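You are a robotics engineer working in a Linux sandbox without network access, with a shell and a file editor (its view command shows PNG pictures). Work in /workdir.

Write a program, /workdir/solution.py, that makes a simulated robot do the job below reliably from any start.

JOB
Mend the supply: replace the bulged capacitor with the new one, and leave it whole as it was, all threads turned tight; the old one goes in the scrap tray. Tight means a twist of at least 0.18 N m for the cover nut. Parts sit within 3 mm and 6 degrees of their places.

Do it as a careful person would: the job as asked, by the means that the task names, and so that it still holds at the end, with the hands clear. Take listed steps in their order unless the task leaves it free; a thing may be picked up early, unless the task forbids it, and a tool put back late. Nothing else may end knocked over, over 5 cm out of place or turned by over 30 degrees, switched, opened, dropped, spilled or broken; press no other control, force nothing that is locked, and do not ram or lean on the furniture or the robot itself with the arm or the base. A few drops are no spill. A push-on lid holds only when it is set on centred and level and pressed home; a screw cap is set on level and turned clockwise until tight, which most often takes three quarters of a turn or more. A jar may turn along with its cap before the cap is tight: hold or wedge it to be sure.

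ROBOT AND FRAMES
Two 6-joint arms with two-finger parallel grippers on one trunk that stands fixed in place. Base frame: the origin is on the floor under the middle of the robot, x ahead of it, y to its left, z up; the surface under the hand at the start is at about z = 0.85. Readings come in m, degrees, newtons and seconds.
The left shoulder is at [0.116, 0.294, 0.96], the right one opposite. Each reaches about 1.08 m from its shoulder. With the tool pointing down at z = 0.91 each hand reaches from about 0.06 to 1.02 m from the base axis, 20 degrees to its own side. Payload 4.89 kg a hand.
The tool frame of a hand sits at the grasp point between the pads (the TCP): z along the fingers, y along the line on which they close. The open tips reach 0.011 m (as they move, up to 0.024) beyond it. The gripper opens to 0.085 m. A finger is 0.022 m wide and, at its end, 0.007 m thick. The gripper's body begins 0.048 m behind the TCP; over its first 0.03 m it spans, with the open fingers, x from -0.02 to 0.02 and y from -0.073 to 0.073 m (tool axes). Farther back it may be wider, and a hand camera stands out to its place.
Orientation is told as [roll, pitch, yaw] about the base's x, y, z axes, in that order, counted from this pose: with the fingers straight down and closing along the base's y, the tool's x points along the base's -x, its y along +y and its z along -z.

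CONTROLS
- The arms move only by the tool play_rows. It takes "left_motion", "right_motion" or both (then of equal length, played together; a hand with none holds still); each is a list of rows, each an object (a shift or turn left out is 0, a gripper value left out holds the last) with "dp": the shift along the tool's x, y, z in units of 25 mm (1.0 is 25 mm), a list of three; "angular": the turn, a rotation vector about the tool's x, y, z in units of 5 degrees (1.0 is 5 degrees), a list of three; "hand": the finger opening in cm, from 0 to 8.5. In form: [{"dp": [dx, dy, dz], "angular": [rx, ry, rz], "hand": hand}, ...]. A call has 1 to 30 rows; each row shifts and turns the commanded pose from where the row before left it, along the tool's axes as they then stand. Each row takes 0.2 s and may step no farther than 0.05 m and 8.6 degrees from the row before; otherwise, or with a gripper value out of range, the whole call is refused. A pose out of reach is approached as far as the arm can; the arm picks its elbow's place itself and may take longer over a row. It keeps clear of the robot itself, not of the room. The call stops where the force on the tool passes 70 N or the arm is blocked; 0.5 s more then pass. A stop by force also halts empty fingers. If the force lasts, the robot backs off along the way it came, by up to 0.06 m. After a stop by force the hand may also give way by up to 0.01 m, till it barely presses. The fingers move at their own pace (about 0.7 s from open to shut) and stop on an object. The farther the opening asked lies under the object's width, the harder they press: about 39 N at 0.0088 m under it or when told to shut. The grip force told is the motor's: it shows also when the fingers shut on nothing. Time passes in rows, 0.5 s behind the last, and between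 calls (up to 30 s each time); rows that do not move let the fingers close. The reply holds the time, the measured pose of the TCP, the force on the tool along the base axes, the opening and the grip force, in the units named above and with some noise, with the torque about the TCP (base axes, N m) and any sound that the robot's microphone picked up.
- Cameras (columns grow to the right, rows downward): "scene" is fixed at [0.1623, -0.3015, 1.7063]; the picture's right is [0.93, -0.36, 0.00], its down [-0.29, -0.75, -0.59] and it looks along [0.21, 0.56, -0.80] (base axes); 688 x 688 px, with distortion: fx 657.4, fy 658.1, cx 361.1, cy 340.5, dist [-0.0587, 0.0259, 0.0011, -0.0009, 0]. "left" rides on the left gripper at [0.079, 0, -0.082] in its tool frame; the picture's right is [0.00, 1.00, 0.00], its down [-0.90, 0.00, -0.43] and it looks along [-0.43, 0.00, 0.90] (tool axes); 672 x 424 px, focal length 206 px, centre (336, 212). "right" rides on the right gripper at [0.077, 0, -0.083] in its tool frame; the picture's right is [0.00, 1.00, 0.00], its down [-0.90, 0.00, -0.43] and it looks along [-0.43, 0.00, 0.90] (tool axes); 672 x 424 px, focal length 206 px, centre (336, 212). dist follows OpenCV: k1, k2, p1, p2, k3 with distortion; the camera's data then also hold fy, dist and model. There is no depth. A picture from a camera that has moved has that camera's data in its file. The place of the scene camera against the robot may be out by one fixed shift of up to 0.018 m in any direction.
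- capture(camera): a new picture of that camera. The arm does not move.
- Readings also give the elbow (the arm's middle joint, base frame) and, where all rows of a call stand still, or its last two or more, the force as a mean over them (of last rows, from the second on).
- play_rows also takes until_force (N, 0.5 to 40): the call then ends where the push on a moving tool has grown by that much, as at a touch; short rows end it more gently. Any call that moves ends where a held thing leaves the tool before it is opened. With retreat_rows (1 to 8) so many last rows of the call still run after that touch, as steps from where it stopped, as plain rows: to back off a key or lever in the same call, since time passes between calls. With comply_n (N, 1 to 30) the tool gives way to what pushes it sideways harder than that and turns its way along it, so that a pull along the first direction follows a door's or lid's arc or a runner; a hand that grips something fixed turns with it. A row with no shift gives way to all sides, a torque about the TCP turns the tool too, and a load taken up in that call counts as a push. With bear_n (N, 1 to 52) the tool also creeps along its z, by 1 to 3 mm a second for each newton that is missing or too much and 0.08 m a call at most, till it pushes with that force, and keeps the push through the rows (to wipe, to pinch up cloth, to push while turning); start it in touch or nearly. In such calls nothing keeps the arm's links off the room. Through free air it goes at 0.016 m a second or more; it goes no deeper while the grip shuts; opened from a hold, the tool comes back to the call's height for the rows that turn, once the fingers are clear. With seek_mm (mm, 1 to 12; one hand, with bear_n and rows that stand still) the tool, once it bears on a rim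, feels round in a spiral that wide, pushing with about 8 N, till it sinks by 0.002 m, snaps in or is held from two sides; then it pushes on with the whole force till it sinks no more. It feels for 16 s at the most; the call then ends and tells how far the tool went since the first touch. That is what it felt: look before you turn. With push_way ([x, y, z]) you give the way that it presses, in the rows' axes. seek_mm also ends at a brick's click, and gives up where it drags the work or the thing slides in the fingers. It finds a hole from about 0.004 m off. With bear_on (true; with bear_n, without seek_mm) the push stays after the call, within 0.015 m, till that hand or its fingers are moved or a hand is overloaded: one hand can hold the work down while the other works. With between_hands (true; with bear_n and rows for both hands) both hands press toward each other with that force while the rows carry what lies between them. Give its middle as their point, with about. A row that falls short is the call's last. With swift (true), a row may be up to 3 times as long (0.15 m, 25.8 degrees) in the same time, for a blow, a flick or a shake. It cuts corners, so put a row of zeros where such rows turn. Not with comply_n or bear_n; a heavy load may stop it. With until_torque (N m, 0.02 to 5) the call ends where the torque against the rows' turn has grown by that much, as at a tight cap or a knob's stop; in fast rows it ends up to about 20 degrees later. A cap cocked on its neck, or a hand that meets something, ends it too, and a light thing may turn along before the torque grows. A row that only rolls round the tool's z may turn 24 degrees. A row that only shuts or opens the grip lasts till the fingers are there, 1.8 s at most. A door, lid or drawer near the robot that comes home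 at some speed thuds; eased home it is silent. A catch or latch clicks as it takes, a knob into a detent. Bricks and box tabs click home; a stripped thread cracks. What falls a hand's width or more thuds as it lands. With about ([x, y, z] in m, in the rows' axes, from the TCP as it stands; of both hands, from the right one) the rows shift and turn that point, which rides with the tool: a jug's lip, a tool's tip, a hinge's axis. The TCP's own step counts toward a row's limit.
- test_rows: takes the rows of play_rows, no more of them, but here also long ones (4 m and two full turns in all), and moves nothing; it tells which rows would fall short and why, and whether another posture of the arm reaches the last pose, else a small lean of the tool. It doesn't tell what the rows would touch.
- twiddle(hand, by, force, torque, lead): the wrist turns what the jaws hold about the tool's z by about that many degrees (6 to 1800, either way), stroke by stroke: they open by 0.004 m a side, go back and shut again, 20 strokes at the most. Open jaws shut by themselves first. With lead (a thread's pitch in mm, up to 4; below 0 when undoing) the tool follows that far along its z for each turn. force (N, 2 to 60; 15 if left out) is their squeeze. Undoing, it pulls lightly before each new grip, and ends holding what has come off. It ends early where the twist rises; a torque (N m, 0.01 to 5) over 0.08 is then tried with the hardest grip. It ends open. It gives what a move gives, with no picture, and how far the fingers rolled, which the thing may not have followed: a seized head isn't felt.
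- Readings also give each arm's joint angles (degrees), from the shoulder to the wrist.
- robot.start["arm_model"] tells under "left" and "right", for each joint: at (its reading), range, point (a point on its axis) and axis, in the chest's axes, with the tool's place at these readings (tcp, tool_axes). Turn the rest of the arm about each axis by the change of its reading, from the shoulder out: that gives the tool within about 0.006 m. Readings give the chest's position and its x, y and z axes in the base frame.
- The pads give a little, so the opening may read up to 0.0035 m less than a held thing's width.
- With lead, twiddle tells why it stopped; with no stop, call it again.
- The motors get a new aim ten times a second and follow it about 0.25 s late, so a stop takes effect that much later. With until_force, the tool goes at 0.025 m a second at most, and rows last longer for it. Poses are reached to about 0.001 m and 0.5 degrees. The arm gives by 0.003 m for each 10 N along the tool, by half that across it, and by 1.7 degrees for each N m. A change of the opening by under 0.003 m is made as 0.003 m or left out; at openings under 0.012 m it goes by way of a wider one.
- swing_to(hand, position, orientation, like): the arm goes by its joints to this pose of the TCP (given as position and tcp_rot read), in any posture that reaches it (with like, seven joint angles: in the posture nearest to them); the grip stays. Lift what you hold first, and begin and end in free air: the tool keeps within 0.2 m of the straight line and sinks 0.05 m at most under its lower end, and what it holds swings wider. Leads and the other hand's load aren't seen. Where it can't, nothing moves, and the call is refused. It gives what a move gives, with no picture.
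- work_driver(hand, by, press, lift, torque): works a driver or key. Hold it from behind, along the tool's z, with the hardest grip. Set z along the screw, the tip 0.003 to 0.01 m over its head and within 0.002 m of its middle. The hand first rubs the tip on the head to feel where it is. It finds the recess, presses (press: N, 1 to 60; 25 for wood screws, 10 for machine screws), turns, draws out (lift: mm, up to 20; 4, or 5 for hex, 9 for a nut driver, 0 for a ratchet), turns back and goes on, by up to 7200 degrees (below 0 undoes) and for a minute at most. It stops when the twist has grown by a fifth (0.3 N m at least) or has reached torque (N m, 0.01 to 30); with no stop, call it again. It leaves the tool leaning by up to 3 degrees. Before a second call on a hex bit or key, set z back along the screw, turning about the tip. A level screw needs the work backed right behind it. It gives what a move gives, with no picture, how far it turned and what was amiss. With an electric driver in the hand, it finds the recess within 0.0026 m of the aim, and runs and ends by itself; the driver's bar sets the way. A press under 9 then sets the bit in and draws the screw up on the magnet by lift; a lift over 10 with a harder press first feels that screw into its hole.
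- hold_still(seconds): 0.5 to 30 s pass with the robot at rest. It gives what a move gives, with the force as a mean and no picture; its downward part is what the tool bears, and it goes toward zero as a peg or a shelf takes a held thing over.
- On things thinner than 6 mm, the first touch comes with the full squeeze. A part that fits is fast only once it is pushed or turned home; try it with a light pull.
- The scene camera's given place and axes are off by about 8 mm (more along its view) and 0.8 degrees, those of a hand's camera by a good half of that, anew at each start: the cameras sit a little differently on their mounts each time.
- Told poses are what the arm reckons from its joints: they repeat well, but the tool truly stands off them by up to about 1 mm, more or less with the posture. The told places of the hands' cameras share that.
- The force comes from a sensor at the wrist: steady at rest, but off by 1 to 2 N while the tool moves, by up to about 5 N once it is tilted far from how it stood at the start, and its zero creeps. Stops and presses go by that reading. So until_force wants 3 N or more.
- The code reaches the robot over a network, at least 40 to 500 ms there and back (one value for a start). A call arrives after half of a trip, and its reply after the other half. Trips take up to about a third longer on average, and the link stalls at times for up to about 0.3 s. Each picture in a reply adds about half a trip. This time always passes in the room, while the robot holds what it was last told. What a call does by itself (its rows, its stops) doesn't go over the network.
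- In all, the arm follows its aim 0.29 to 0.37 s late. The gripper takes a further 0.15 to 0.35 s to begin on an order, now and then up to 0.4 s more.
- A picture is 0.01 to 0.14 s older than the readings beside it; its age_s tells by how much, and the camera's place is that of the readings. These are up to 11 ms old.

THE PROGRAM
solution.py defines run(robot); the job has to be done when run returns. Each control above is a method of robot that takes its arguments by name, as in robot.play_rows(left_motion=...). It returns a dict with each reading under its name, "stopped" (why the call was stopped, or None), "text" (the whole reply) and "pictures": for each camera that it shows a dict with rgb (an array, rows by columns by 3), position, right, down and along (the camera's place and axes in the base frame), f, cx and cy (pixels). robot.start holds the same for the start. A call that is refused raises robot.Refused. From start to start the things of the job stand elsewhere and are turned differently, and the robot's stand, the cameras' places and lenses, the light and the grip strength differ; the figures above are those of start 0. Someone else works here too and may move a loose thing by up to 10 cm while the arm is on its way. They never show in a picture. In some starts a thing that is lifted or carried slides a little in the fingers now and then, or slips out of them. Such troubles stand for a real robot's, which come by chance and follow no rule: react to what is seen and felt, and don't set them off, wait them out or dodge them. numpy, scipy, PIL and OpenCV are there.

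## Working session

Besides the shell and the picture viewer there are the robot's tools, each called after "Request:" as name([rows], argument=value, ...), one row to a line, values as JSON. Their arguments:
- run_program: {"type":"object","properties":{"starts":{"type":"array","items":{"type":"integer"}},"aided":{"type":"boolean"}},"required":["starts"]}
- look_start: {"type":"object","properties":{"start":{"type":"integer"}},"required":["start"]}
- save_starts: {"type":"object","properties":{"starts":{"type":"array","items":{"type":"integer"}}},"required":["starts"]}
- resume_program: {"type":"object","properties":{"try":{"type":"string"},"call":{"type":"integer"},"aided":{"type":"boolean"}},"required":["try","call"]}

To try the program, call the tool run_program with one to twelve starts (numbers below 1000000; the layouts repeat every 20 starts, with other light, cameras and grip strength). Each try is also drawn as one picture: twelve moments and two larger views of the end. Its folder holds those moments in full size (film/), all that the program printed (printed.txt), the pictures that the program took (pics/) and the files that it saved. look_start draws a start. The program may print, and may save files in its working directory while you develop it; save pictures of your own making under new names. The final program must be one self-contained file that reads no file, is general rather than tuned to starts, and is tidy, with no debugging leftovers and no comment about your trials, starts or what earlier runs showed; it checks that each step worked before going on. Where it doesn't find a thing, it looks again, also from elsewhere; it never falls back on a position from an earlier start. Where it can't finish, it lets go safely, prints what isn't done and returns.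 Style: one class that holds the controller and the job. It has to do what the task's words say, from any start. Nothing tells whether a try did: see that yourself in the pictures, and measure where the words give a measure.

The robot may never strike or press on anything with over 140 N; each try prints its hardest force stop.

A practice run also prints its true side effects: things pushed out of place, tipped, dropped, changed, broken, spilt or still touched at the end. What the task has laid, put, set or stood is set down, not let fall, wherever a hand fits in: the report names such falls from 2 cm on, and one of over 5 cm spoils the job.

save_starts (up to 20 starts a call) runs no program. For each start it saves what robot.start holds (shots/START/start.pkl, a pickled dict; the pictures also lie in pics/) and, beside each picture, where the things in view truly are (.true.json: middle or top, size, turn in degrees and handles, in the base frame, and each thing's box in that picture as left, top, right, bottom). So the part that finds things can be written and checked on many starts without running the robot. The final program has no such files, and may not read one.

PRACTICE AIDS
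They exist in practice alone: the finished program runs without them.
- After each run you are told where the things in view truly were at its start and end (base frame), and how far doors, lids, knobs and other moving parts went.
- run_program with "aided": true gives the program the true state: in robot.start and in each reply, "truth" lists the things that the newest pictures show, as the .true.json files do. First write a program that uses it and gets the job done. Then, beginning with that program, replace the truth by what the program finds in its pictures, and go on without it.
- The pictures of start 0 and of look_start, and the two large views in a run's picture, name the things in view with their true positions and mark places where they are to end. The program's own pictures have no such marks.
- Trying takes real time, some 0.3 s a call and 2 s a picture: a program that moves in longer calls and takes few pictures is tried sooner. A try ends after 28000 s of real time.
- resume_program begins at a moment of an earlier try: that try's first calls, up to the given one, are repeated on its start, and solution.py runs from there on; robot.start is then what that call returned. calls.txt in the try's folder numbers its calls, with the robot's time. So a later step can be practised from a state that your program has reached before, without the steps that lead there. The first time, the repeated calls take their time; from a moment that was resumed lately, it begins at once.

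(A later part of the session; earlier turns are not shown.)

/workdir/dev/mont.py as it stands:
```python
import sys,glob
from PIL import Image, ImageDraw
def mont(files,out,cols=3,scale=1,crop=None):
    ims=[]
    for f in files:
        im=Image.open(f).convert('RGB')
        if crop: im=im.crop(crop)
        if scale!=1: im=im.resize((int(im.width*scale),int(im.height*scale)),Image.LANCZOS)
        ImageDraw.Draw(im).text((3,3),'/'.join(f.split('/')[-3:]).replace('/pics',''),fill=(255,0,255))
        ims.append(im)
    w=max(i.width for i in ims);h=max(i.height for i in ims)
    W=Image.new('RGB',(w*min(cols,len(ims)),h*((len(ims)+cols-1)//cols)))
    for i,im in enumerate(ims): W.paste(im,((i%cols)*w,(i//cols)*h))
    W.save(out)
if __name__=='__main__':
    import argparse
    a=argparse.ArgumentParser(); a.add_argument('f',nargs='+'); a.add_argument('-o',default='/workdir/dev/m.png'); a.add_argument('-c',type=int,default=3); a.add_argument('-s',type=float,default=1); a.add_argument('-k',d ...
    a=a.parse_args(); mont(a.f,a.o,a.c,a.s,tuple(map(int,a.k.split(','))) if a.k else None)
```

Request:
run_program(starts=[8,12], aided=true)

```text
start 8: the program ran to its end; ended at 442 s after 201 calls; force stops 0; side effects: ps new is still touched; picture: runs/015_start8/film.png
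truly, at the start (base frame, m): capacitor cover middle [0.466, 0.01, 0.908], turned -90.0 degrees; smoothing capacitor middle [0.466, 0.056, 0.89], turned -90.0 degrees; new capacitor middle [0.456, -0.234, 0.862], turned 175.0 degrees; smoothing capacitor middle [0.466, -0.036, 0.89], turned -90.0 degrees; cover nut middle [0.466, 0.092, 0.928], turned -90.0 degrees; cover nut middle [0.466, -0.072, 0.928], turned -90.0 degrees; bulged capacitor middle [0.466, 0.01, 0.89], turned -90.0 degrees; scrap tray top [0.463, 0.216, 0.854], turned -74.0 degrees; tester switch middle [0.655, -0.263, 0.908], slid to 0.0 (shut 0.0, open 0.014); print key middle [0.681, 0.285, 0.907], slid to -0.0 (shut 0.0, open 0.002); printer switch middle [0.683, 0.217, 0.913], slid to 0.0 (shut 0.0, open 0.014); tester start key middle [0.658, -0.215, 0.902], slid to -0.0 (shut 0.0, open 0.002); tester dial middle [0.718, -0.225, 0.909], turned to 0.0 degrees (shut 0.0, open 120.0); tester cover middle [0.664, -0.128, 0.92], turned to -0.0 degrees (shut 0.0, open 100.0); printer lid middle [0.753, 0.25, 0.908], turned to -0.0 degrees (shut 0.0, open 100.0); small foam holder middle [0.566, -0.202, 0.86], turned -117.0 degrees
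truly, at the end (base frame, m): capacitor cover middle [0.575, -0.437, 0.862], turned -90.0 degrees; smoothing capacitor middle [0.466, 0.056, 0.89], turned -90.0 degrees; new capacitor middle [0.466, -0.214, 0.926], turned -90.0 degrees; smoothing capacitor middle [0.466, -0.036, 0.89], turned -90.0 degrees; cover nut middle [0.482, -0.323, 0.858], turned 0.0 degrees; cover nut middle [0.555, -0.293, 0.858], turned -76.0 degrees; bulged capacitor middle [0.468, 0.197, 0.867], turned -164.0 degrees; scrap tray top [0.463, 0.215, 0.854], turned -74.0 degrees; small foam holder middle [0.566, -0.202, 0.86], turned -117.0 degrees; tester switch middle [0.655, -0.263, 0.908], slid to 0.0 (shut 0.0, open 0.014); tester start key middle [0.658, -0.215, 0.902], slid to -0.0 (shut 0.0, open 0.002); tester cover middle [0.664, -0.128, 0.92], turned to -0.0 degrees (shut 0.0, open 100.0); tester dial middle [0.718, -0.225, 0.909], turned to 0.0 degrees (shut 0.0, open 120.0); parts scale tare button middle [0.639, -0.005, 0.869], slid to -0.0 (shut 0.0, open 0.002); capacitor tester middle [0.71, -0.19, 0.9], turned -90.0 degrees; parts scale middle [0.725, 0.05, 0.859], turned -90.0 degrees
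truly, parts that move: tester switch slides from 0 (shut) to 14 (open) mm: 0 at the start, 0 to 0 on the way, 0 at the end; print key slides from 0 (shut) to 2 (open) mm: -0 at the start, -0 to -0 on the way, -0 at the end; printer switch slides from 0 (shut) to 14 (open) mm: 0 at the start, 0 to 0 on the way, 0 at the end; tester start key slides from 0 (shut) to 2 (open) mm: -0 at the start, -0 to -0 on the way, -0 at the end; tester dial turns from 0 (shut) to 120 (open) degrees: 0 at the start, 0 to 0 on the way, 0 at the end; tester cover turns from 0 (shut) to 100 (open) degrees: -0 at the start, -0 to -0 on the way, -0 at the end; printer lid turns from 0 (shut) to 100 (open) degrees: -0 at the start, -0 to -0 on the way, -0 at the end; parts scale tare button slides from 0 (shut) to 2 (open) mm: -0 at the start, -0 to -0 on the way, -0 at the end
Not done: fit the new capacitor: the new capacitor is not seen in the right hand

start 12: the program ran to its end; ended at 278 s after 137 calls; force stops 0; side effects: ps nut1 is still touched; picture: runs/015_start12/film.png
truly, at the start (base frame, m): capacitor cover middle [0.416, -0.04, 0.908], turned -90.0 degrees; smoothing capacitor middle [0.416, 0.006, 0.89], turned -90.0 degrees; new capacitor middle [0.515, -0.045, 0.862], turned 94.0 degrees; smoothing capacitor middle [0.416, -0.086, 0.89], turned -90.0 degrees; cover nut middle [0.416, 0.042, 0.928], turned -90.0 degrees; cover nut middle [0.416, -0.122, 0.928], turned -90.0 degrees; bulged capacitor middle [0.416, -0.04, 0.89], turned -90.0 degrees; scrap tray top [0.434, 0.211, 0.854], turned -99.0 degrees; tester cover middle [0.614, -0.178, 0.92], turned to -0.0 degrees (shut 0.0, open 100.0); tester start key middle [0.608, -0.265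, 0.902], slid to -0.0 (shut 0.0, open 0.002); tester switch middle [0.605, -0.313, 0.908], slid to 0.0 (shut 0.0, open 0.014); tester dial middle [0.668, -0.275, 0.909], turned to 0.0 degrees (shut 0.0, open 120.0); capacitor tester middle [0.66, -0.24, 0.9], turned -90.0 degrees; print key middle [0.631, 0.235, 0.907], slid to -0.0 (shut 0.0, open 0.002); small foam holder middle [0.372, -0.255, 0.86], turned -66.0 degrees; printer switch middle [0.633, 0.167, 0.913], slid to 0.0 (shut 0.0, open 0.014)
truly, at the end (base frame, m): capacitor cover middle [0.416, -0.04, 0.908], turned -90.0 degrees; smoothing capacitor middle [0.416, 0.006, 0.89], turned -90.0 degrees; new capacitor middle [0.515, -0.045, 0.862], turned 94.0 degrees; smoothing capacitor middle [0.416, -0.086, 0.89], turned -90.0 degrees; cover nut middle [0.416, 0.042, 0.934], turned -164.0 degrees; cover nut middle [0.456, -0.21, 0.858], turned 8.0 degrees; bulged capacitor middle [0.416, -0.04, 0.89], turned -90.0 degrees; scrap tray top [0.434, 0.211, 0.854], turned -99.0 degrees; scrap tray middle [0.434, 0.211, 0.863], turned -99.0 degrees; parts scale tare button middle [0.589, -0.055, 0.869], slid to -0.0 (shut 0.0, open 0.002); printer switch middle [0.633, 0.167, 0.913], slid to 0.0 (shut 0.0, open 0.014); parts scale middle [0.675, 0.0, 0.859], turned -90.0 degrees; print key middle [0.631, 0.235, 0.907], slid to -0.0 (shut 0.0, open 0.002); tester cover middle [0.614, -0.178, 0.92], turned to -0.0 degrees (shut 0.0, open 100.0); label printer middle [0.661, 0.2, 0.877], turned -90.0 degrees; small foam holder middle [0.372, -0.255, 0.86], turned -66.0 degrees
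truly, parts that move: tester cover turns from 0 (shut) to 100 (open) degrees: -0 at the start, -0 to -0 on the way, -0 at the end; tester start key slides from 0 (shut) to 2 (open) mm: -0 at the start, -0 to -0 on the way, -0 at the end; tester switch slides from 0 (shut) to 14 (open) mm: 0 at the start, 0 to 0 on the way, 0 at the end; tester dial turns from 0 (shut) to 120 (open) degrees: 0 at the start, 0 to 0 on the way, 0 at the end; print key slides from 0 (shut) to 2 (open) mm: -0 at the start, -0 to -0 on the way, -0 at the end; printer switch slides from 0 (shut) to 14 (open) mm: 0 at the start, 0 to 0 on the way, 0 at the end; parts scale tare button slides from 0 (shut) to 2 (open) mm: -0 at the start, -0 to -0 on the way, -0 at the end; printer lid turns from 0 (shut) to 100 (open) degrees: -0 at the start, -0 to -0 on the way, -0 at the end
Not done: take off the second nut: the right hand did not get to where it was sent
```

```bash
cd /workdir; wc -l dev/p?_*.py; ls runs/015_start12; tail -12 runs/015_start12/log.txt | cut -c1-260; echo; grep -n "" runs/015_start8/log.txt | tail -52 | cut -c1-230 | grep -v "^[0-9]*:[0-9]* t.*rest>"
```

```text
  153 dev/p1_head.py
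  145 dev/p2_motion.py
  208 dev/p3_vision.py
  396 dev/p4_job.py
  902 total
calls.txt
film
film.png
log.txt
pics
printed.txt
rec.pkl
solution.py
126 t256 r take_off_nut>release>fingers {} p[0.4165, 0.0413, 0.9476] r[0.6, 0.2, -176.9] F[-0.4, -0.5, -0.3] M[0.1, -0.06, -0.01] w0.0364 g0.0 j7 -143.8  
127 t259 r take_off_nut>wind_to {} p[0.4129, 0.0439, 0.9471] r[-0.4, -0.4, -105.2] F[0.1, -0.3, -0.1] M[0.08, 0.01, 0.01] w0.0364 g0.1 j7 144.6  
128 t260 r take_off_nut>grasp>fingers {} p[0.4158, 0.0429, 0.948] r[0.0, -0.4, -105.3] F[7.6, -2.8, -0.1] M[0.07, -0.11, 0.02] w0.0259 g37.9 j7 144.6  
129 t263 r take_off_nut>twist {} p[0.4171, 0.0417, 0.948] r[0.8, 0.1, -177.4] F[9.6, -5.7, 0.8] M[-0.1, -0.33, 0.02] w0.0259 g38.0 j7 -143.2  
130 t265 r take_off_nut>feel {'until_force': 4.0} p[0.4172, 0.0415, 0.9482] r[0.8, 0.1, -177.3] F[0.7, -0.7, -0.2] M[0.1, -0.02, 0.0] w0.0259 g37.7 j7 -143.4 STOP stopped in row 3 (right hand): the force on the tool changed 
131 t266 r take_off_nut>move {} p[0.417, 0.0416, 0.9482] r[0.7, 0.3, -177.4] F[13.3, -6.5, 0.0] M[0.0, -0.24, 0.02] w0.0259 g37.7 j7 -143.2  
132 t267 r take_off_nut>release>fingers {} p[0.4171, 0.0415, 0.9482] r[0.7, 0.4, -177.4] F[0.0, -0.6, -0.1] M[0.1, -0.02, 0.0] w0.036 g0.1 j7 -143.3  
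133 t270 r take_off_nut>wind_to {} p[0.4124, 0.0441, 0.948] r[-0.4, -0.1, -104.9] F[-0.6, 0.0, -1.0] M[0.02, -0.08, -0.02] w0.036 g0.1 j7 144.3  
134 t272 r take_off_nut>grasp>fingers {} p[0.4156, 0.043, 0.9488] r[0.0, -0.1, -105.1] F[9.5, -3.7, 0.9] M[0.06, -0.11, 0.02] w0.0256 g38.0 j7 144.4  
135 t275 r take_off_nut>twist {} p[0.4169, 0.0416, 0.949] r[0.5, 0.1, -177.1] F[12.0, -7.0, 0.8] M[0.15, -0.29, 0.01] w0.0256 g37.8 j7 -143.7  
136 t277 r take_off_nut>feel {'until_force': 4.0} p[0.4166, 0.0414, 0.9507] r[0.6, 0.2, -177.1] F[0.7, -1.2, -0.7] M[0.14, 0.02, 0.0] w0.0256 g38.3 j7 -143.6 STOP stopped in row 5 (right hand): the force on the tool changed 
137 t278 r take_off_nut>move {} p[0.4168, 0.0416, 0.9498] r[0.2, 0.1, -177.2] F[11.0, -9.2, 1.2] M[-0.03, -0.22, 0.02] w0.0256 g37.8 j7 -143.7  

158:152 PIC left scrap_old>find_tray>look_down_on>look
159:153 t347 l scrap_old>look_down_on>travel>move {} p[0.543, 0.011, 0.9899] r[0.1, 0.2, -0.1] F[-0.1, -0.3, 0.5] M[0.03, 0.01, 0.0] w0.0852 g0.1 j7 27.9  
160:154 PIC left scrap_old>look_down_on>look
161:155 t351 l scrap_old>travel>move {} p[0.4661, 0.0112, 0.9839] r[-0.1, 0.1, -90.0] F[-0.1, -0.4, -0.2] M[0.04, 0.02, 0.01] w0.0424 g0.1 j7 -58.3  
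162:156 t352 l scrap_old>travel>move {} p[0.466, 0.0114, 0.9521] r[-0.1, 0.1, -90.0] F[-0.1, -0.1, 0.2] M[0.0, -0.02, 0.01] w0.0424 g0.1 j7 -58.2  
163:157 t356 l scrap_old>feel {'until_force': 4.0} p[0.4662, 0.0115, 0.9132] r[-0.1, 0.1, -90.0] F[0.1, -0.1, 0.1] M[-0.02, 0.04, 0.02] w0.0424 g0.1 j7 -58.2  
164:158 t358 l scrap_old>grasp>fingers {} p[0.4665, 0.0115, 0.9136] r[0.0, 0.1, -90.0] F[1.0, -0.1, 0.8] M[-0.02, -0.04, 0.0] w0.0248 g42.8 j7 -58.2  
165:159 PIC left scrap_old>look
166:160 t363 l scrap_old>move {} p[0.466, 0.0115, 0.943] r[-0.1, 0.1, -90.0] F[-0.5, -0.2, -0.8] M[0.0, -0.03, 0.01] w0.0248 g42.4 j7 -58.2  pop
167:161 t365 l scrap_old>rise>move {} p[0.4658, 0.0116, 0.9896] r[-0.1, 0.1, -90.0] F[-0.3, -0.6, 0.0] M[0.07, -0.01, 0.02] w0.0248 g43.3 j7 -58.2  
168:162 t368 l scrap_old>look_down_on>travel>move {} p[0.5175, 0.2167, 1.0011] r[0.2, 0.3, 0.2] F[0.0, -1.0, -0.8] M[0.13, -0.01, 0.01] w0.0248 g42.5 j7 8.7  
169:163 PIC left scrap_old>look_down_on>look
170:164 t371 l scrap_old>travel>move {} p[0.4624, 0.2166, 0.9842] r[-0.1, 0.3, -74.0] F[-0.1, 0.0, -0.3] M[-0.01, 0.0, -0.01] w0.0248 g43.1 j7 -64.4  
171:165 t372 l scrap_old>travel>move {} p[0.4617, 0.2167, 0.9347] r[-0.1, 0.3, -73.9] F[0.2, -0.3, -0.8] M[0.02, 0.03, 0.02] w0.0248 g42.5 j7 -64.3  
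172:166 PIC left scrap_old>look
173:167 t375 l scrap_old>lower>feel {'until_force': 4.0} p[0.4621, 0.2168, 0.9136] r[-0.1, 0.3, -73.9] F[0.1, 0.0, 0.0] M[-0.02, 0.04, 0.02] w0.0248 g43.3 j7 -64.3  
174:168 t379 l scrap_old>lower>feel {'until_force': 4.0} p[0.4626, 0.2167, 0.9013] r[-0.1, 0.3, -73.9] F[0.4, 0.1, 0.6] M[-0.03, 0.04, 0.02] w0.0248 g42.8 j7 -64.3 STOP stopped in row 16 (left hand): the force on the tool changed 
175:169 t381 l scrap_old>release>fingers {} p[0.4626, 0.2167, 0.9013] r[-0.1, 0.3, -73.9] F[0.2, -0.4, 0.1] M[0.04, 0.06, 0.02] w0.0372 g0.1 j7 -64.3  
176:170 t383 l scrap_old>rise>move {} p[0.4622, 0.2168, 0.9845] r[-0.1, 0.3, -73.9] F[0.6, -0.5, -0.2] M[0.06, 0.11, -0.02] w0.0372 g0.0 j7 -64.3  
177:171 t386 l scrap_old>look_down_on>travel>move {} p[0.52, 0.2164, 1.0007] r[-0.3, 0.1, -0.1] F[-0.3, -0.3, -0.6] M[0.01, -0.02, 0.0] w0.0372 g0.1 j7 8.2  
178:172 PIC left scrap_old>look_down_on>look
179:173 t388 l scrap_old>look_down_on>travel>move {} p[0.5429, 0.0101, 0.9853] r[-0.2, 0.2, -0.2] F[0.1, -0.1, 0.2] M[0.0, 0.02, 0.0] w0.0372 g0.0 j7 27.9  
180:174 t390 l scrap_old>look_down_on>travel>move {} p[0.5429, 0.0103, 0.9516] r[-0.3, 0.1, -0.2] F[-0.4, -0.4, 0.2] M[0.03, -0.04, 0.03] w0.0372 g0.1 j7 27.8  
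181:175 PIC left scrap_old>look_down_on>look
184:NOTE STEP fit the new capacitor
185:178 t398 r fit_in_new>pick_new>survey>look_down_on>travel>move {} p[0.5236, -0.2608, 1.1269] r[-0.1, 0.0, -0.1] F[0.1, -0.3, 0.0] M[0.04, 0.02, -0.01] w0.0852 g0.0 j7 3.2  
186:179 PIC right fit_in_new>pick_new>survey>look_down_on>look
187:180 t402 r fit_in_new>pick_new>look_down_on>travel>move {} p[0.4658, -0.1571, 0.9852] r[-0.1, -0.2, 84.8] F[0.1, 0.1, -0.4] M[0.0, 0.03, -0.02] w0.0852 g0.1 j7 -68.0  
188:181 t403 r fit_in_new>pick_new>look_down_on>travel>move {} p[0.466, -0.1575, 0.9796] r[-0.1, -0.3, 84.7] F[0.0, 0.0, 0.3] M[-0.01, 0.01, -0.01] w0.0852 g0.0 j7 -68.0  
189:182 PIC right fit_in_new>pick_new>look_down_on>look
190:183 t405 r fit_in_new>pick_new>look_down_on>travel>rise>move {} p[0.4658, -0.1574, 0.9847] r[-0.1, -0.3, 84.7] F[-0.1, 0.4, -0.3] M[-0.06, 0.0, -0.02] w0.0852 g0.1 j7 -68.0  
191:184 t407 r fit_in_new>pick_new>look_down_on>travel>move {} p[0.5857, -0.1681, 0.9852] r[0.1, 0.2, 84.7] F[-0.6, 0.0, -0.2] M[0.0, -0.08, 0.0] w0.0852 g0.0 j7 -72.3  
192:185 t408 r fit_in_new>pick_new>look_down_on>travel>move {} p[0.5852, -0.1681, 0.9795] r[0.0, 0.2, 84.7] F[0.3, 0.0, 0.5] M[0.0, 0.07, 0.01] w0.0852 g0.0 j7 -72.2  
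193:186 PIC right fit_in_new>pick_new>look_down_on>look
194:187 t410 r fit_in_new>pick_new>look_down_on>travel>rise>move {} p[0.5852, -0.1678, 0.9847] r[0.0, 0.2, 84.7] F[0.0, -0.1, -0.9] M[0.03, 0.03, -0.01] w0.0852 g0.0 j7 -72.2  
195:188 t412 r fit_in_new>pick_new>look_down_on>travel>move {} p[0.3451, -0.1475, 0.9851] r[-0.1, 0.2, 84.6] F[0.8, 0.2, -0.4] M[-0.02, 0.13, -0.02] w0.0852 g0.1 j7 -60.6  
196:189 t414 r fit_in_new>pick_new>look_down_on>travel>move {} p[0.3453, -0.1478, 0.9801] r[0.0, 0.2, 84.7] F[0.1, -0.2, 0.4] M[0.02, 0.03, 0.0] w0.0852 g0.0 j7 -60.7  
197:190 PIC right fit_in_new>pick_new>look_down_on>look
198:NOTE gaps [0.0325 0.0325] blue [-0.0518  0.229 ] [ 0.4582 -0.2346  0.862 ] 175.2364
199:191 t417 r fit_in_new>pick_new>move {} p[0.4464, -0.2338, 0.9566] r[0.1, 0.2, -4.7] F[0.1, -0.2, -0.3] M[0.02, 0.02, -0.01] w0.0452 g0.1 j7 12.2  
200:192 t419 r fit_in_new>pick_new>move {} p[0.4465, -0.2337, 0.9163] r[0.0, 0.2, -4.6] F[-0.2, -0.1, 0.3] M[0.02, -0.02, 0.01] w0.0452 g0.0 j7 12.1  
201:193 PIC right fit_in_new>pick_new>look
202:194 t424 r fit_in_new>pick_new>feel {'until_force': 4.0} p[0.4464, -0.2335, 0.8768] r[0.0, 0.2, -4.6] F[0.2, 0.0, 0.4] M[0.0, 0.03, -0.01] w0.0452 g0.1 j7 12.1  
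203:195 t427 r fit_in_new>pick_new>grasp>fingers {} p[0.4464, -0.2336, 0.8769] r[0.0, 0.2, -4.6] F[0.0, 0.0, 0.6] M[0.0, 0.02, -0.01] w0.0248 g43.0 j7 12.1  
204:196 t429 r fit_in_new>hand_over>rise>move {} p[0.4458, -0.2338, 0.9695] r[0.0, 0.2, -4.6] F[0.2, -0.1, -0.5] M[0.01, 0.05, -0.02] w0.0248 g43.0 j7 12.1  
205:197 t432 r fit_in_new>hand_over>move {} p[0.4664, -0.2299, 0.9692] r[0.0, -0.1, 89.9] F[-0.3, -0.1, 0.2] M[0.01, -0.04, -0.01] w0.0248 g42.8 j7 -82.3  
206:198 t434 r fit_in_new>hand_over>move {} p[0.4663, -0.2303, 0.9293] r[-0.2, -45.4, 90.3] F[0.1, 0.1, 0.0] M[-0.04, 0.05, -0.02] w0.0248 g42.7 j7 -113.4  
207:199 t439 l fit_in_new>hand_over>move {} p[0.4655, -0.0862, 1.0522] r[-44.9, 0.0, -0.2] F[1.5, -0.7, 2.3] M[0.3, 0.19, -0.13] w0.0504 g0.1 j7 32.9  
208:200 t441 l fit_in_new>hand_over>move {} p[0.4661, -0.1601, 0.978] r[-44.9, 0.0, -0.2] F[0.9, 0.3, 1.9] M[0.16, 0.14, -0.05] w0.0504 g0.1 j7 40.9  
209:201 PIC left fit_in_new>hand_over>look
```

```bash
cd /workdir; cat > dev/lg.py <<'EOF'
import sys,re
f=sys.argv[1]; a=int(sys.argv[2]); b=int(sys.argv[3]); pat=sys.argv[4] if len(sys.argv)>4 else ''
last=0
for l in open(f'/workdir/runs/{f}/log.txt'):
    m=re.match(r'(\d+) ',l)
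    if m: last=int(m.group(1))
    if not a<=last<=b or not re.search(pat,l): continue
    l=re.sub(r'p\[(.*?)\]',lambda m:'p '+' '.join('%.1f'%(float(x)*1000) for x in m.group(1).split(',')),l)
    l=re.sub(r' \S*>(\w+>\w+) ',r' \1 ',l); l=re.sub(r" t\d+ "," ",l).replace('{} ','').replace(',','').replace("{'until_",'{').replace("': ",'=')
    l=re.sub(r'stopped in row (\d+) \(\w+ hand\): ',r'\1 ',l); l=re.sub(r' g[\d.]+ j7 \S+','',l).replace('the force on the tool changed','')
    print(l.rstrip())
EOF
python3 dev/lg.py 015_start12 66 102; python3 dev/mont.py runs/015_start8/pics/{201_left,172_left,193_right,175_left}.png -c 2
```

```text
66 r take_off_nut>move p 415.6 -123.0 946.0 r[0.2 -0.1 166.8] F[1.7 -2.6 -2.8] M[-0.11 -0.21 0.01] w0.0256
67 r release>fingers p 415.6 -123.0 946.1 r[0.3 -0.1 166.8] F[-0.8 -0.2 -0.3] M[0.05 -0.12 -0.01] w0.036
68 r take_off_nut>wind_to p 414.9 -122.4 946.8 r[0.0 0.2 -121.2] F[-0.3 -0.3 -0.2] M[0.06 -0.04 0.01] w0.036
69 r grasp>fingers p 415.4 -122.8 947.0 r[0.2 0.2 -121.3] F[1.9 -3.1 -0.2] M[0.1 -0.07 0.02] w0.0256
70 r take_off_nut>twist p 415.2 -122.7 947.5 r[-0.3 0.2 167.0] F[2.3 -2.8 -0.1] M[0.01 -0.02 0.01] w0.0256
71 r take_off_nut>feel {force=4.0} p 414.6 -121.9 956.3 r[-0.4 0.0 167.0] F[0.2 -0.2 -1.4] M[0.04 0.04 0.0] w0.0256
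72 r rise>move p 414.8 -121.7 970.6 r[-0.2 0.0 167.0] F[-1.0 -1.4 -0.7] M[0.19 -0.11 0.0] w0.0256
73 r travel>move p 455.3 -210.6 969.8 r[0.0 -0.3 106.9] F[0.0 1.0 -0.5] M[-0.12 0.0 0.02] w0.0256
74 r travel>move p 454.7 -211.1 916.1 r[-0.1 -0.3 107.0] F[0.1 -0.5 0.5] M[0.09 0.0 0.01] w0.0256
75 PIC right take_off_nut>look
76 r lower>feel {force=4.0} p 454.8 -211.0 889.6 r[0.0 -0.3 107.0] F[-0.4 -0.7 0.3] M[0.13 -0.06 0.0] w0.0256
77 r lower>feel {force=4.0} p 454.7 -211.1 873.6 r[0.0 -0.3 107.0] F[-1.2 -0.1 0.7] M[0.03 -0.18 0.03] w0.0256 STOP 18 the force on the tool change
78 r release>fingers p 454.7 -211.1 873.6 r[0.0 -0.3 107.0] F[-1.4 -0.1 0.0] M[0.03 -0.21 0.03] w0.0382
79 r rise>move p 454.2 -210.3 919.8 r[0.0 -0.3 107.0] F[-0.5 -0.1 -1.2] M[0.04 -0.08 0.0] w0.0382
80 PIC right take_off_nut>look
NOTE STEP take off the second nut
81 r rise>move p 454.3 -210.4 984.9 r[0.0 -0.3 107.0] F[-0.4 -0.2 0.0] M[0.05 -0.08 -0.01] w0.0382
82 r travel>move p 415.7 42.3 984.6 r[0.0 -0.3 -105.1] F[-0.5 -0.8 0.0] M[0.14 -0.08 0.0] w0.041
83 r travel>move p 415.5 41.6 975.4 r[-0.1 -0.2 -105.0] F[-0.4 -0.5 -0.3] M[0.11 -0.07 0.02] w0.041
84 PIC right take_off_nut>look
85 r take_off_nut>feel {force=4.0} p 415.4 42.0 945.7 r[-0.1 -0.2 -105.0] F[0.5 -0.3 0.2] M[0.05 0.08 0.01] w0.041
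86 r grasp>fingers p 416.0 41.7 945.8 r[0.0 -0.2 -105.0] F[0.8 -1.3 1.2] M[0.12 -0.14 0.05] w0.0256
87 r take_off_nut>twist p 416.3 41.2 946.0 r[0.2 0.1 -176.7] F[1.5 -2.5 1.8] M[0.06 0.01 -0.01] w0.0256
88 r release>fingers p 415.8 41.8 945.2 r[0.2 0.1 -177.1] F[-0.7 -0.8 -0.5] M[0.14 -0.12 0.0] w0.0364
89 r take_off_nut>wind_to p 415.8 41.7 945.3 r[0.3 -0.2 -104.9] F[0.1 0.1 -0.3] M[0.02 0.01 0.02] w0.0364
90 r grasp>fingers p 416.0 41.7 945.4 r[0.2 -0.2 -105.0] F[0.7 -0.4 -0.2] M[0.02 -0.02 0.03] w0.0256
91 r take_off_nut>twist p 416.5 40.8 946.0 r[0.0 0.1 -177.1] F[1.5 -2.2 2.2] M[-0.02 0.0 -0.01] w0.0256
92 r release>fingers p 415.7 41.8 945.1 r[0.0 0.1 -177.0] F[-0.1 -0.9 -0.6] M[0.13 -0.02 0.0] w0.0364
93 r take_off_nut>wind_to p 415.5 41.9 945.2 r[0.2 -0.3 -105.1] F[-0.1 0.0 0.4] M[0.03 0.0 0.03] w0.0364
94 r grasp>fingers p 415.9 41.8 945.4 r[0.3 -0.3 -105.1] F[1.5 -1.1 0.7] M[0.08 -0.16 0.0] w0.0256
95 r take_off_nut>twist p 416.6 41.1 946.0 r[0.0 0.1 -176.9] F[2.3 -5.7 1.4] M[0.35 -0.24 -0.03] w0.0256
96 r release>fingers p 416.6 41.1 946.0 r[0.0 0.1 -176.5] F[-0.9 -1.0 -0.9] M[0.15 -0.12 -0.01] w0.036
97 r take_off_nut>wind_to p 415.4 41.7 945.1 r[0.1 -0.3 -105.2] F[-0.3 -1.1 -0.6] M[0.18 -0.03 0.02] w0.036
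98 r grasp>fingers p 416.1 41.7 945.3 r[0.2 -0.3 -105.2] F[2.5 -1.7 0.2] M[0.18 -0.01 -0.01] w0.0256
99 r take_off_nut>twist p 416.5 41.1 945.9 r[0.3 0.0 -176.9] F[2.3 -2.7 0.1] M[0.11 -0.04 0.01] w0.0256
100 r release>fingers p 415.5 42.1 945.2 r[0.3 0.0 -177.0] F[0.4 -0.5 -0.4] M[0.08 0.07 0.0] w0.0364
101 r take_off_nut>wind_to p 415.6 42.0 945.3 r[-0.1 -0.1 -104.9] F[0.0 -0.3 -0.6] M[0.06 0.01 0.02] w0.0364
102 r grasp>fingers p 416.1 41.8 945.4 r[-0.1 -0.1 -104.9] F[2.3 -1.6 -0.5] M[0.16 -0.03 0.02] w0.0256Traceback (most recent call last):
  File "/workdir/dev/mont.py", line 18, in <module>
    a=a.parse_args(); mont(a.f,a.o,a.c,a.s,tuple(map(int,a.k.split(','))) if a.k else None)
                      ~~~~^^^^^^^^^^^^^^^^^^^^^^^^^^^^^^^^^^^^^^^^^^^^^^^^^^^^^^^^^^^^^^^^^
  File "/workdir/dev/mont.py", line 6, in mont
    im=Image.open(f).convert('RGB')
       ~~~~~~~~~~^^^
    fp = builtins.open(filename, "rb")
FileNotFoundError: [Errno 2] No such file or directory: 'runs/015_start8/pics/201_left.png'
```

View /workdir/dev/m.png

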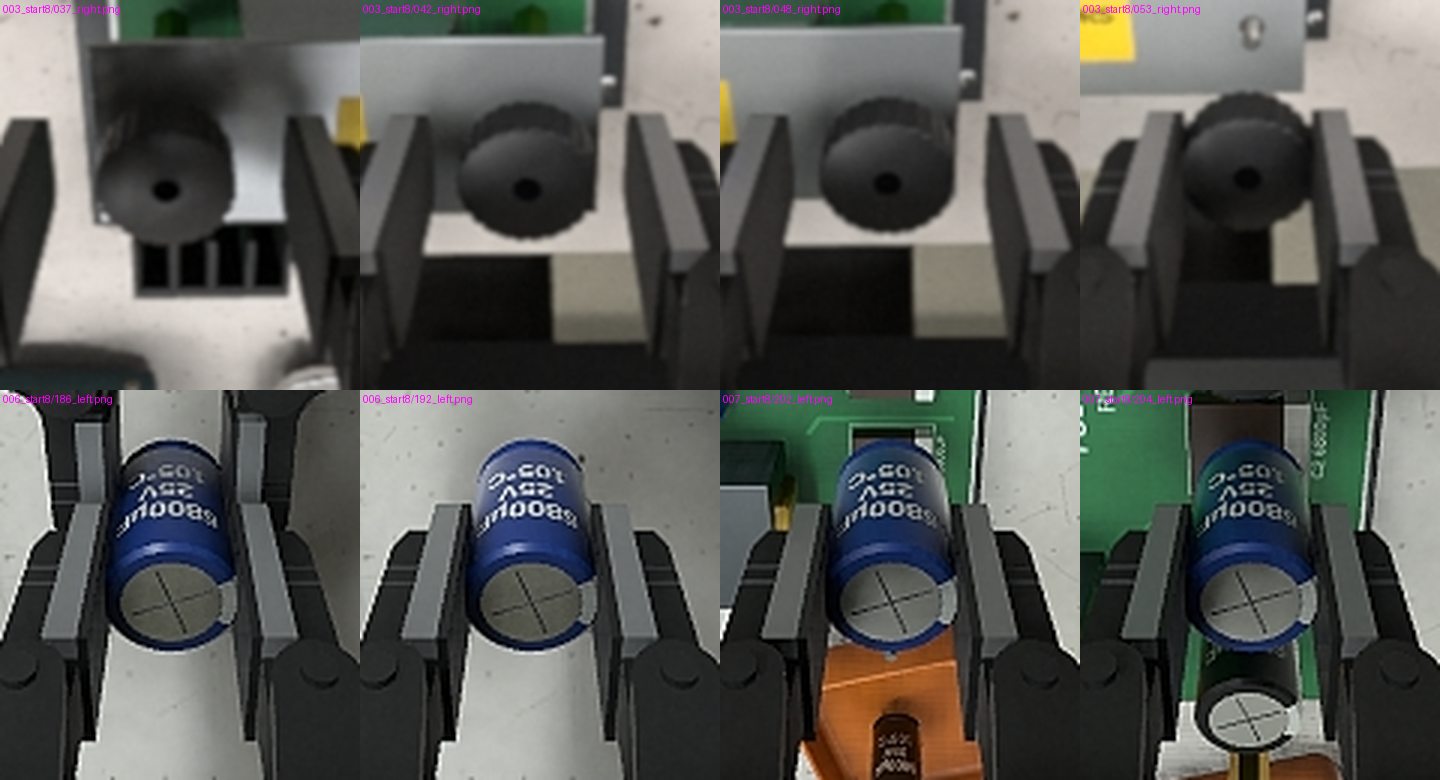

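```bash
cd /workdir; ls runs/015_start8/pics | tail -12 | tr '\n' ' '; tail -3 runs/015_start8/calls.txt | cut -c1-300; cat > solution.py <<'EOF'
import numpy as np
def run(robot):
    L=open('log.txt','w')
    def P(rows,**k):
        o=robot.play_rows(right_motion=rows,**k); return np.r_[np.array(o['right_position'])*1e3,o['right_tcp_rot'],o['right_force'][2]]
    def show(t,v,p0): L.write(t+' '+' | '.join(' '.join('%.1f'%a for a in (x-p0)[:6]) for x in v)+'\n')
    p0=P([{}]); show('zero',[P([{}]) for i in range(3)],p0)
    p0=P([{}]); v=[]
    for i in range(5):
        P([{'angular':[0,0,4.8],'dp':[0,0,-0.00187]}]*5); v.append(P([{'angular':[0,0,-4.8],'dp':[0,0,-0.00187]}]*5))
    show('lead .47/pair',v,p0)
    p0=P([{}]); show('x .3',[P([{'dp':[-.012,0,0]}]) for i in range(10)],p0)
    p0=P([{}]); show('z .1',[P([{'dp':[0,0,-.004]}]) for i in range(10)],p0)
    p0=P([{}]); show('10x y .05',[P([{'dp':[0,.002,0]}]*10) for i in range(5)],p0)
    p0=P([{}]); show('10x y .149',[P([{'dp':[0,-.00596,0]}]*10) for i in range(5)],p0)
    p0=P([{}]); show('10x y 1.36',[P([{'dp':[0,-.0544,0]}]*10) for i in range(4)],p0)
    p0=P([{}]); v=[]
    for i in range(10):
        P([{'dp':[.4,.3,-.2]}]*2); v.append(P([{'dp':[-.4,-.3,.2]}]*2))
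    show('back and forth',v,p0)
    p0=P([{}]); v=[]
    for i in range(6):
        P([{'angular':[0,0,4.8]}]*5); v.append(P([{'angular':[0,0,-4.8]}]*5))
    show('roll',v,p0)
    p0=P([{}]); show('x .3 + still',[P([{'dp':[-.012,0,0]},{},{},{}]) for i in range(6)],p0)
    p0=P([{}]); show('rx .2',[P([{'angular':[.04,0,0]}]) for i in range(8)],p0)
    L.close()
EOF
```

```text
217_right.json 217_right.png 220_right.json 220_right.png 224_right.json 224_right.png 229_right.json 229_right.png 232_right.json 232_right.png 241_left.json 241_left.png 199 439.4 s play_rows
200 441.1 s play_rows
201 441.5 s capture
```

Request:
run_program(starts=[8], aided=true)

```text
start 8: the program ran to its end; ended at 174 s after 104 calls; force stops 0; side effects: none; picture: runs/016_start8/film.png
truly, at the start (base frame, m): capacitor cover middle [0.466, 0.01, 0.908], turned -90.0 degrees; smoothing capacitor middle [0.466, 0.056, 0.89], turned -90.0 degrees; new capacitor middle [0.456, -0.234, 0.862], turned 175.0 degrees; smoothing capacitor middle [0.466, -0.036, 0.89], turned -90.0 degrees; cover nut middle [0.466, 0.092, 0.928], turned -90.0 degrees; cover nut middle [0.466, -0.072, 0.928], turned -90.0 degrees; bulged capacitor middle [0.466, 0.01, 0.89], turned -90.0 degrees; scrap tray top [0.463, 0.216, 0.854], turned -74.0 degrees; tester switch middle [0.655, -0.263, 0.908], slid to 0.0 (shut 0.0, open 0.014); print key middle [0.681, 0.285, 0.907], slid to -0.0 (shut 0.0, open 0.002); printer switch middle [0.683, 0.217, 0.913], slid to 0.0 (shut 0.0, open 0.014); tester start key middle [0.658, -0.215, 0.902], slid to -0.0 (shut 0.0, open 0.002); tester dial middle [0.718, -0.225, 0.909], turned to 0.0 degrees (shut 0.0, open 120.0); tester cover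 middle [0.664, -0.128, 0.92], turned to -0.0 degrees (shut 0.0, open 100.0); printer lid middle [0.753, 0.25, 0.908], turned to -0.0 degrees (shut 0.0, open 100.0); small foam holder middle [0.566, -0.202, 0.86], turned -117.0 degrees
truly, at the end (base frame, m): capacitor cover middle [0.466, 0.01, 0.908], turned -90.0 degrees; smoothing capacitor middle [0.466, 0.056, 0.89], turned -90.0 degrees; new capacitor middle [0.456, -0.234, 0.862], turned 175.0 degrees; smoothing capacitor middle [0.466, -0.036, 0.89], turned -90.0 degrees; cover nut middle [0.466, 0.092, 0.928], turned -90.0 degrees; cover nut middle [0.466, -0.072, 0.928], turned -90.0 degrees; bulged capacitor middle [0.466, 0.01, 0.89], turned -90.0 degrees; scrap tray top [0.463, 0.216, 0.854], turned -74.0 degrees; print key middle [0.681, 0.285, 0.907], slid to -0.0 (shut 0.0, open 0.002); tester switch middle [0.655, -0.263, 0.908], slid to 0.0 (shut 0.0, open 0.014); printer switch middle [0.683, 0.217, 0.913], slid to 0.0 (shut 0.0, open 0.014); tester start key middle [0.658, -0.215, 0.902], slid to -0.0 (shut 0.0, open 0.002); printer lid middle [0.753, 0.25, 0.908], turned to -0.0 degrees (shut 0.0, open 100.0); tester dial middle [0.718, -0.225, 0.909], turned to 0.0 degrees (shut 0.0, open 120.0); label printer middle [0.711, 0.25, 0.877], turned -90.0 degrees; tester cover middle [0.664, -0.128, 0.92], turned to -0.0 degrees (shut 0.0, open 100.0)
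truly, parts that move: tester switch slides from 0 (shut) to 14 (open) mm: 0 at the start, 0 to 0 on the way, 0 at the end; print key slides from 0 (shut) to 2 (open) mm: -0 at the start, -0 to -0 on the way, -0 at the end; printer switch slides from 0 (shut) to 14 (open) mm: 0 at the start, 0 to 0 on the way, 0 at the end; tester start key slides from 0 (shut) to 2 (open) mm: -0 at the start, -0 to -0 on the way, -0 at the end; tester dial turns from 0 (shut) to 120 (open) degrees: 0 at the start, 0 to 0 on the way, 0 at the end; tester cover turns from 0 (shut) to 100 (open) degrees: -0 at the start, -0 to -0 on the way, -0 at the end; printer lid turns from 0 (shut) to 100 (open) degrees: -0 at the start, -0 to -0 on the way, -0 at the end
```

```bash
cd /workdir; cat runs/016_start8/log.txt
```

```text
zero 0.0 0.0 0.0 0.0 0.0 0.0 | 0.0 0.0 0.0 0.0 0.0 0.0 | 0.0 0.0 0.0 0.0 0.0 0.0
lead .47/pair 0.0 0.0 0.1 0.0 -0.1 0.1 | 0.0 0.1 0.2 0.0 -0.2 0.0 | 0.1 0.1 0.3 0.0 -0.3 0.1 | 0.0 -0.1 0.3 0.0 0.0 0.1 | 0.0 -0.1 0.3 0.0 -0.1 0.2
x .3 0.0 0.0 0.1 0.0 0.0 0.0 | 0.0 0.0 0.1 0.0 0.0 0.0 | 1.0 0.4 0.0 0.0 0.0 0.0 | 1.0 0.3 0.1 0.0 0.0 0.0 | 1.0 0.3 0.1 0.0 0.0 0.0 | 1.8 0.9 0.1 0.0 0.0 0.0 | 1.9 0.9 0.1 0.0 0.0 0.0 | 2.4 -0.4 0.0 0.0 0.0 0.0 | 2.4 -0.3 0.0 0.0 0.0 0.0 | 3.0 0.3 0.1 0.0 0.0 0.0
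z .1 0.0 0.0 0.0 0.0 0.0 0.0 | 0.0 0.0 0.0 0.0 0.0 0.0 | 0.0 0.0 0.0 0.0 0.0 0.0 | 0.0 0.0 0.0 0.0 0.0 0.0 | 0.0 0.0 0.0 0.0 0.0 0.0 | 0.0 0.0 0.0 0.0 0.0 0.0 | 0.0 0.0 0.0 0.0 0.0 0.0 | 0.0 0.0 0.0 0.0 0.0 0.0 | 0.2 0.0 0.8 0.0 0.0 0.0 | 0.2 0.0 0.8 0.0 0.0 0.0
10x y .05 -0.4 0.6 -0.1 0.0 0.0 0.0 | -0.8 1.6 0.0 0.0 0.0 0.0 | -0.3 2.6 -0.2 0.0 0.0 0.0 | -0.5 3.5 0.1 0.0 0.0 0.0 | 0.2 4.6 -0.1 0.0 0.0 0.0
10x y .149 -0.7 -0.8 -0.1 0.0 0.0 0.0 | -0.6 -1.8 0.0 0.0 0.0 0.0 | -0.1 -2.8 0.0 0.0 0.0 0.0 | -0.7 -3.7 -0.1 0.0 0.0 0.0 | -0.3 -4.6 -0.3 0.0 0.0 0.0
10x y 1.36 -0.6 -14.4 0.1 0.0 0.0 0.0 | -0.4 -27.9 0.2 0.0 0.0 0.0 | -0.1 -41.9 0.3 0.0 0.0 0.0 | 0.2 -56.2 0.5 0.0 0.0 0.0
back and forth -0.5 0.0 0.2 0.1 0.1 0.0 | -0.5 0.3 -0.4 0.1 0.1 0.0 | -1.0 0.5 -0.2 0.1 0.1 0.0 | -1.0 0.4 -0.6 0.1 0.1 0.0 | -0.7 0.4 0.2 0.1 0.1 0.0 | -0.7 0.2 -0.1 0.1 0.1 0.0 | -0.7 0.4 0.0 0.1 0.1 0.0 | -0.3 0.2 -0.7 0.1 0.1 0.0 | -0.9 0.5 0.0 0.1 0.1 0.0 | -0.3 0.3 0.1 0.1 0.1 0.0
roll 0.0 0.0 0.0 0.0 -0.1 -0.1 | -0.1 0.0 0.1 0.0 -0.1 -0.1 | -0.1 -0.1 0.0 0.0 0.1 0.0 | -0.3 0.0 0.0 0.0 0.0 0.1 | -0.4 0.0 0.0 -0.1 -0.1 0.1 | 0.1 0.2 0.0 0.0 0.0 -0.1
x .3 + still 0.1 0.0 0.0 0.0 0.0 0.0 | 0.1 0.0 0.0 0.0 0.0 0.0 | 1.4 -0.5 0.0 0.0 0.0 0.0 | 1.4 -0.5 0.0 0.0 0.0 0.0 | 1.4 -0.5 0.0 0.0 0.0 0.0 | 1.4 -0.5 0.0 0.0 0.0 0.0
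rx .2 0.0 0.0 0.0 0.0 0.0 0.0 | 0.9 -0.2 0.1 -0.5 -0.2 0.0 | 0.8 0.0 0.0 -0.5 -0.2 0.0 | -0.3 0.0 0.2 -0.6 0.3 0.0 | -0.3 0.1 0.3 -1.1 0.1 0.0 | -0.3 0.1 0.2 -1.1 0.1 0.0 | -0.2 0.2 0.2 -1.5 0.0 0.0 | -0.3 0.2 0.3 -1.6 0.0 0.0
```

```bash
cd /workdir; cat > solution.py <<'EOF'
import numpy as np
def run(robot):
    L=open('log.txt','w')
    def P(rows,**k):
        o=robot.play_rows(right_motion=rows,**k); return np.r_[np.array(o['right_position'])*1e3,o['right_tcp_rot'],o['right_force'][2]]
    def show(t,v,p0): L.write(t+' '+' | '.join(' '.join('%.1f'%a for a in (x-p0)[:6]) for x in v)+'\n')
    p0=P([{'angular':[0,0,3]}]*3)
    show('yaw45 x .06 x30',[P([{'dp':[.06/25,0,0]}]*30) for i in range(2)],p0)
    p0=P([{}]); show('yaw45 x .26 x30',[P([{'dp':[.26/25,0,0]}]*30) for i in range(2)],p0)
    p0=P([{}]); show('rz .04 x30',[P([{'angular':[0,0,.04/5]}]*30) for i in range(2)],p0)
    p0=P([{}]); show('rz .26 x30',[P([{'angular':[0,0,-.26/5]}]*30) for i in range(2)],p0)
    p0=P([{}]); show('rx .04 x30',[P([{'angular':[.04/5,0,0]}]*30) for i in range(2)],p0)
    p0=P([{}]); show('rx .26 x30',[P([{'angular':[-.26/5,0,0]}]*30) for i in range(2)],p0)
    L.close()
EOF
```

```text
(no output)
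```

Request:
run_program(starts=[8], aided=true)

```text
start 8: the program ran to its end; ended at 92 s after 18 calls; force stops 0; side effects: none; picture: runs/017_start8/film.png
truly, at the start (base frame, m): capacitor cover middle [0.466, 0.01, 0.908], turned -90.0 degrees; smoothing capacitor middle [0.466, 0.056, 0.89], turned -90.0 degrees; new capacitor middle [0.456, -0.234, 0.862], turned 175.0 degrees; smoothing capacitor middle [0.466, -0.036, 0.89], turned -90.0 degrees; cover nut middle [0.466, 0.092, 0.928], turned -90.0 degrees; cover nut middle [0.466, -0.072, 0.928], turned -90.0 degrees; bulged capacitor middle [0.466, 0.01, 0.89], turned -90.0 degrees; scrap tray top [0.463, 0.216, 0.854], turned -74.0 degrees; tester switch middle [0.655, -0.263, 0.908], slid to 0.0 (shut 0.0, open 0.014); print key middle [0.681, 0.285, 0.907], slid to -0.0 (shut 0.0, open 0.002); printer switch middle [0.683, 0.217, 0.913], slid to 0.0 (shut 0.0, open 0.014); tester start key middle [0.658, -0.215, 0.902], slid to -0.0 (shut 0.0, open 0.002); tester dial middle [0.718, -0.225, 0.909], turned to 0.0 degrees (shut 0.0, open 120.0); tester cover middle [0.664, -0.128, 0.92], turned to -0.0 degrees (shut 0.0, open 100.0); printer lid middle [0.753, 0.25, 0.908], turned to -0.0 degrees (shut 0.0, open 100.0); small foam holder middle [0.566, -0.202, 0.86], turned -117.0 degrees
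truly, at the end (base frame, m): capacitor cover middle [0.466, 0.01, 0.908], turned -90.0 degrees; smoothing capacitor middle [0.466, 0.056, 0.89], turned -90.0 degrees; new capacitor middle [0.456, -0.234, 0.862], turned 175.0 degrees; smoothing capacitor middle [0.466, -0.036, 0.89], turned -90.0 degrees; cover nut middle [0.466, 0.092, 0.928], turned -90.0 degrees; cover nut middle [0.466, -0.072, 0.928], turned -90.0 degrees; bulged capacitor middle [0.466, 0.01, 0.89], turned -90.0 degrees; scrap tray top [0.463, 0.216, 0.854], turned -74.0 degrees; tester switch middle [0.655, -0.263, 0.908], slid to 0.0 (shut 0.0, open 0.014); print key middle [0.681, 0.285, 0.907], slid to -0.0 (shut 0.0, open 0.002); printer switch middle [0.683, 0.217, 0.913], slid to 0.0 (shut 0.0, open 0.014); tester start key middle [0.658, -0.215, 0.902], slid to -0.0 (shut 0.0, open 0.002); tester cover middle [0.664, -0.128, 0.92], turned to -0.0 degrees (shut 0.0, open 100.0); tester dial middle [0.718, -0.225, 0.909], turned to 0.0 degrees (shut 0.0, open 120.0); printer lid middle [0.753, 0.25, 0.908], turned to -0.0 degrees (shut 0.0, open 100.0); small foam holder middle [0.566, -0.202, 0.86], turned -117.0 degrees
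truly, parts that move: tester switch slides from 0 (shut) to 14 (open) mm: 0 at the start, 0 to 0 on the way, 0 at the end; print key slides from 0 (shut) to 2 (open) mm: -0 at the start, -0 to -0 on the way, -0 at the end; printer switch slides from 0 (shut) to 14 (open) mm: 0 at the start, 0 to 0 on the way, 0 at the end; tester start key slides from 0 (shut) to 2 (open) mm: -0 at the start, -0 to -0 on the way, -0 at the end; tester dial turns from 0 (shut) to 120 (open) degrees: 0 at the start, 0 to 0 on the way, 0 at the end; tester cover turns from 0 (shut) to 100 (open) degrees: -0 at the start, -0 to -0 on the way, -0 at the end; printer lid turns from 0 (shut) to 100 (open) degrees: -0 at the start, -0 to -0 on the way, -0 at the end
```

```bash
cd /workdir; cat runs/017_start8/log.txt; ls runs/015_start8/pics/*left.png | tail -7 | tr '\n' ' '; python3 dev/mont.py $(ls runs/015_start8/pics/*left.png | tail -4) -c 2
```

```text
yaw45 x .06 x30 -1.8 2.8 0.1 0.0 0.0 0.0 | -4.1 4.2 0.1 0.0 0.0 0.0
yaw45 x .26 x30 -6.6 6.6 -0.1 0.0 0.0 0.0 | -12.8 13.2 -0.1 0.0 0.0 0.0
rz .04 x30 0.0 0.0 0.0 0.0 0.0 -1.0 | 0.0 0.0 0.1 0.0 0.0 -2.5
rz .26 x30 0.0 0.1 0.2 0.0 0.0 7.9 | -0.1 0.3 0.3 0.0 0.0 15.7
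rx .04 x30 0.1 -0.6 0.2 -1.0 -0.1 0.0 | 0.3 -0.4 0.2 -2.1 0.1 0.0
rx .26 x30 -0.6 -0.2 -0.2 7.3 -0.3 0.1 | -0.3 -0.6 -0.8 15.2 -0.4 0.1
runs/015_start8/pics/189_left.png runs/015_start8/pics/195_left.png runs/015_start8/pics/199_left.png runs/015_start8/pics/203_left.png runs/015_start8/pics/209_left.png runs/015_start8/pics/212_left.png runs/015_start8/pics/241_left.png 
```

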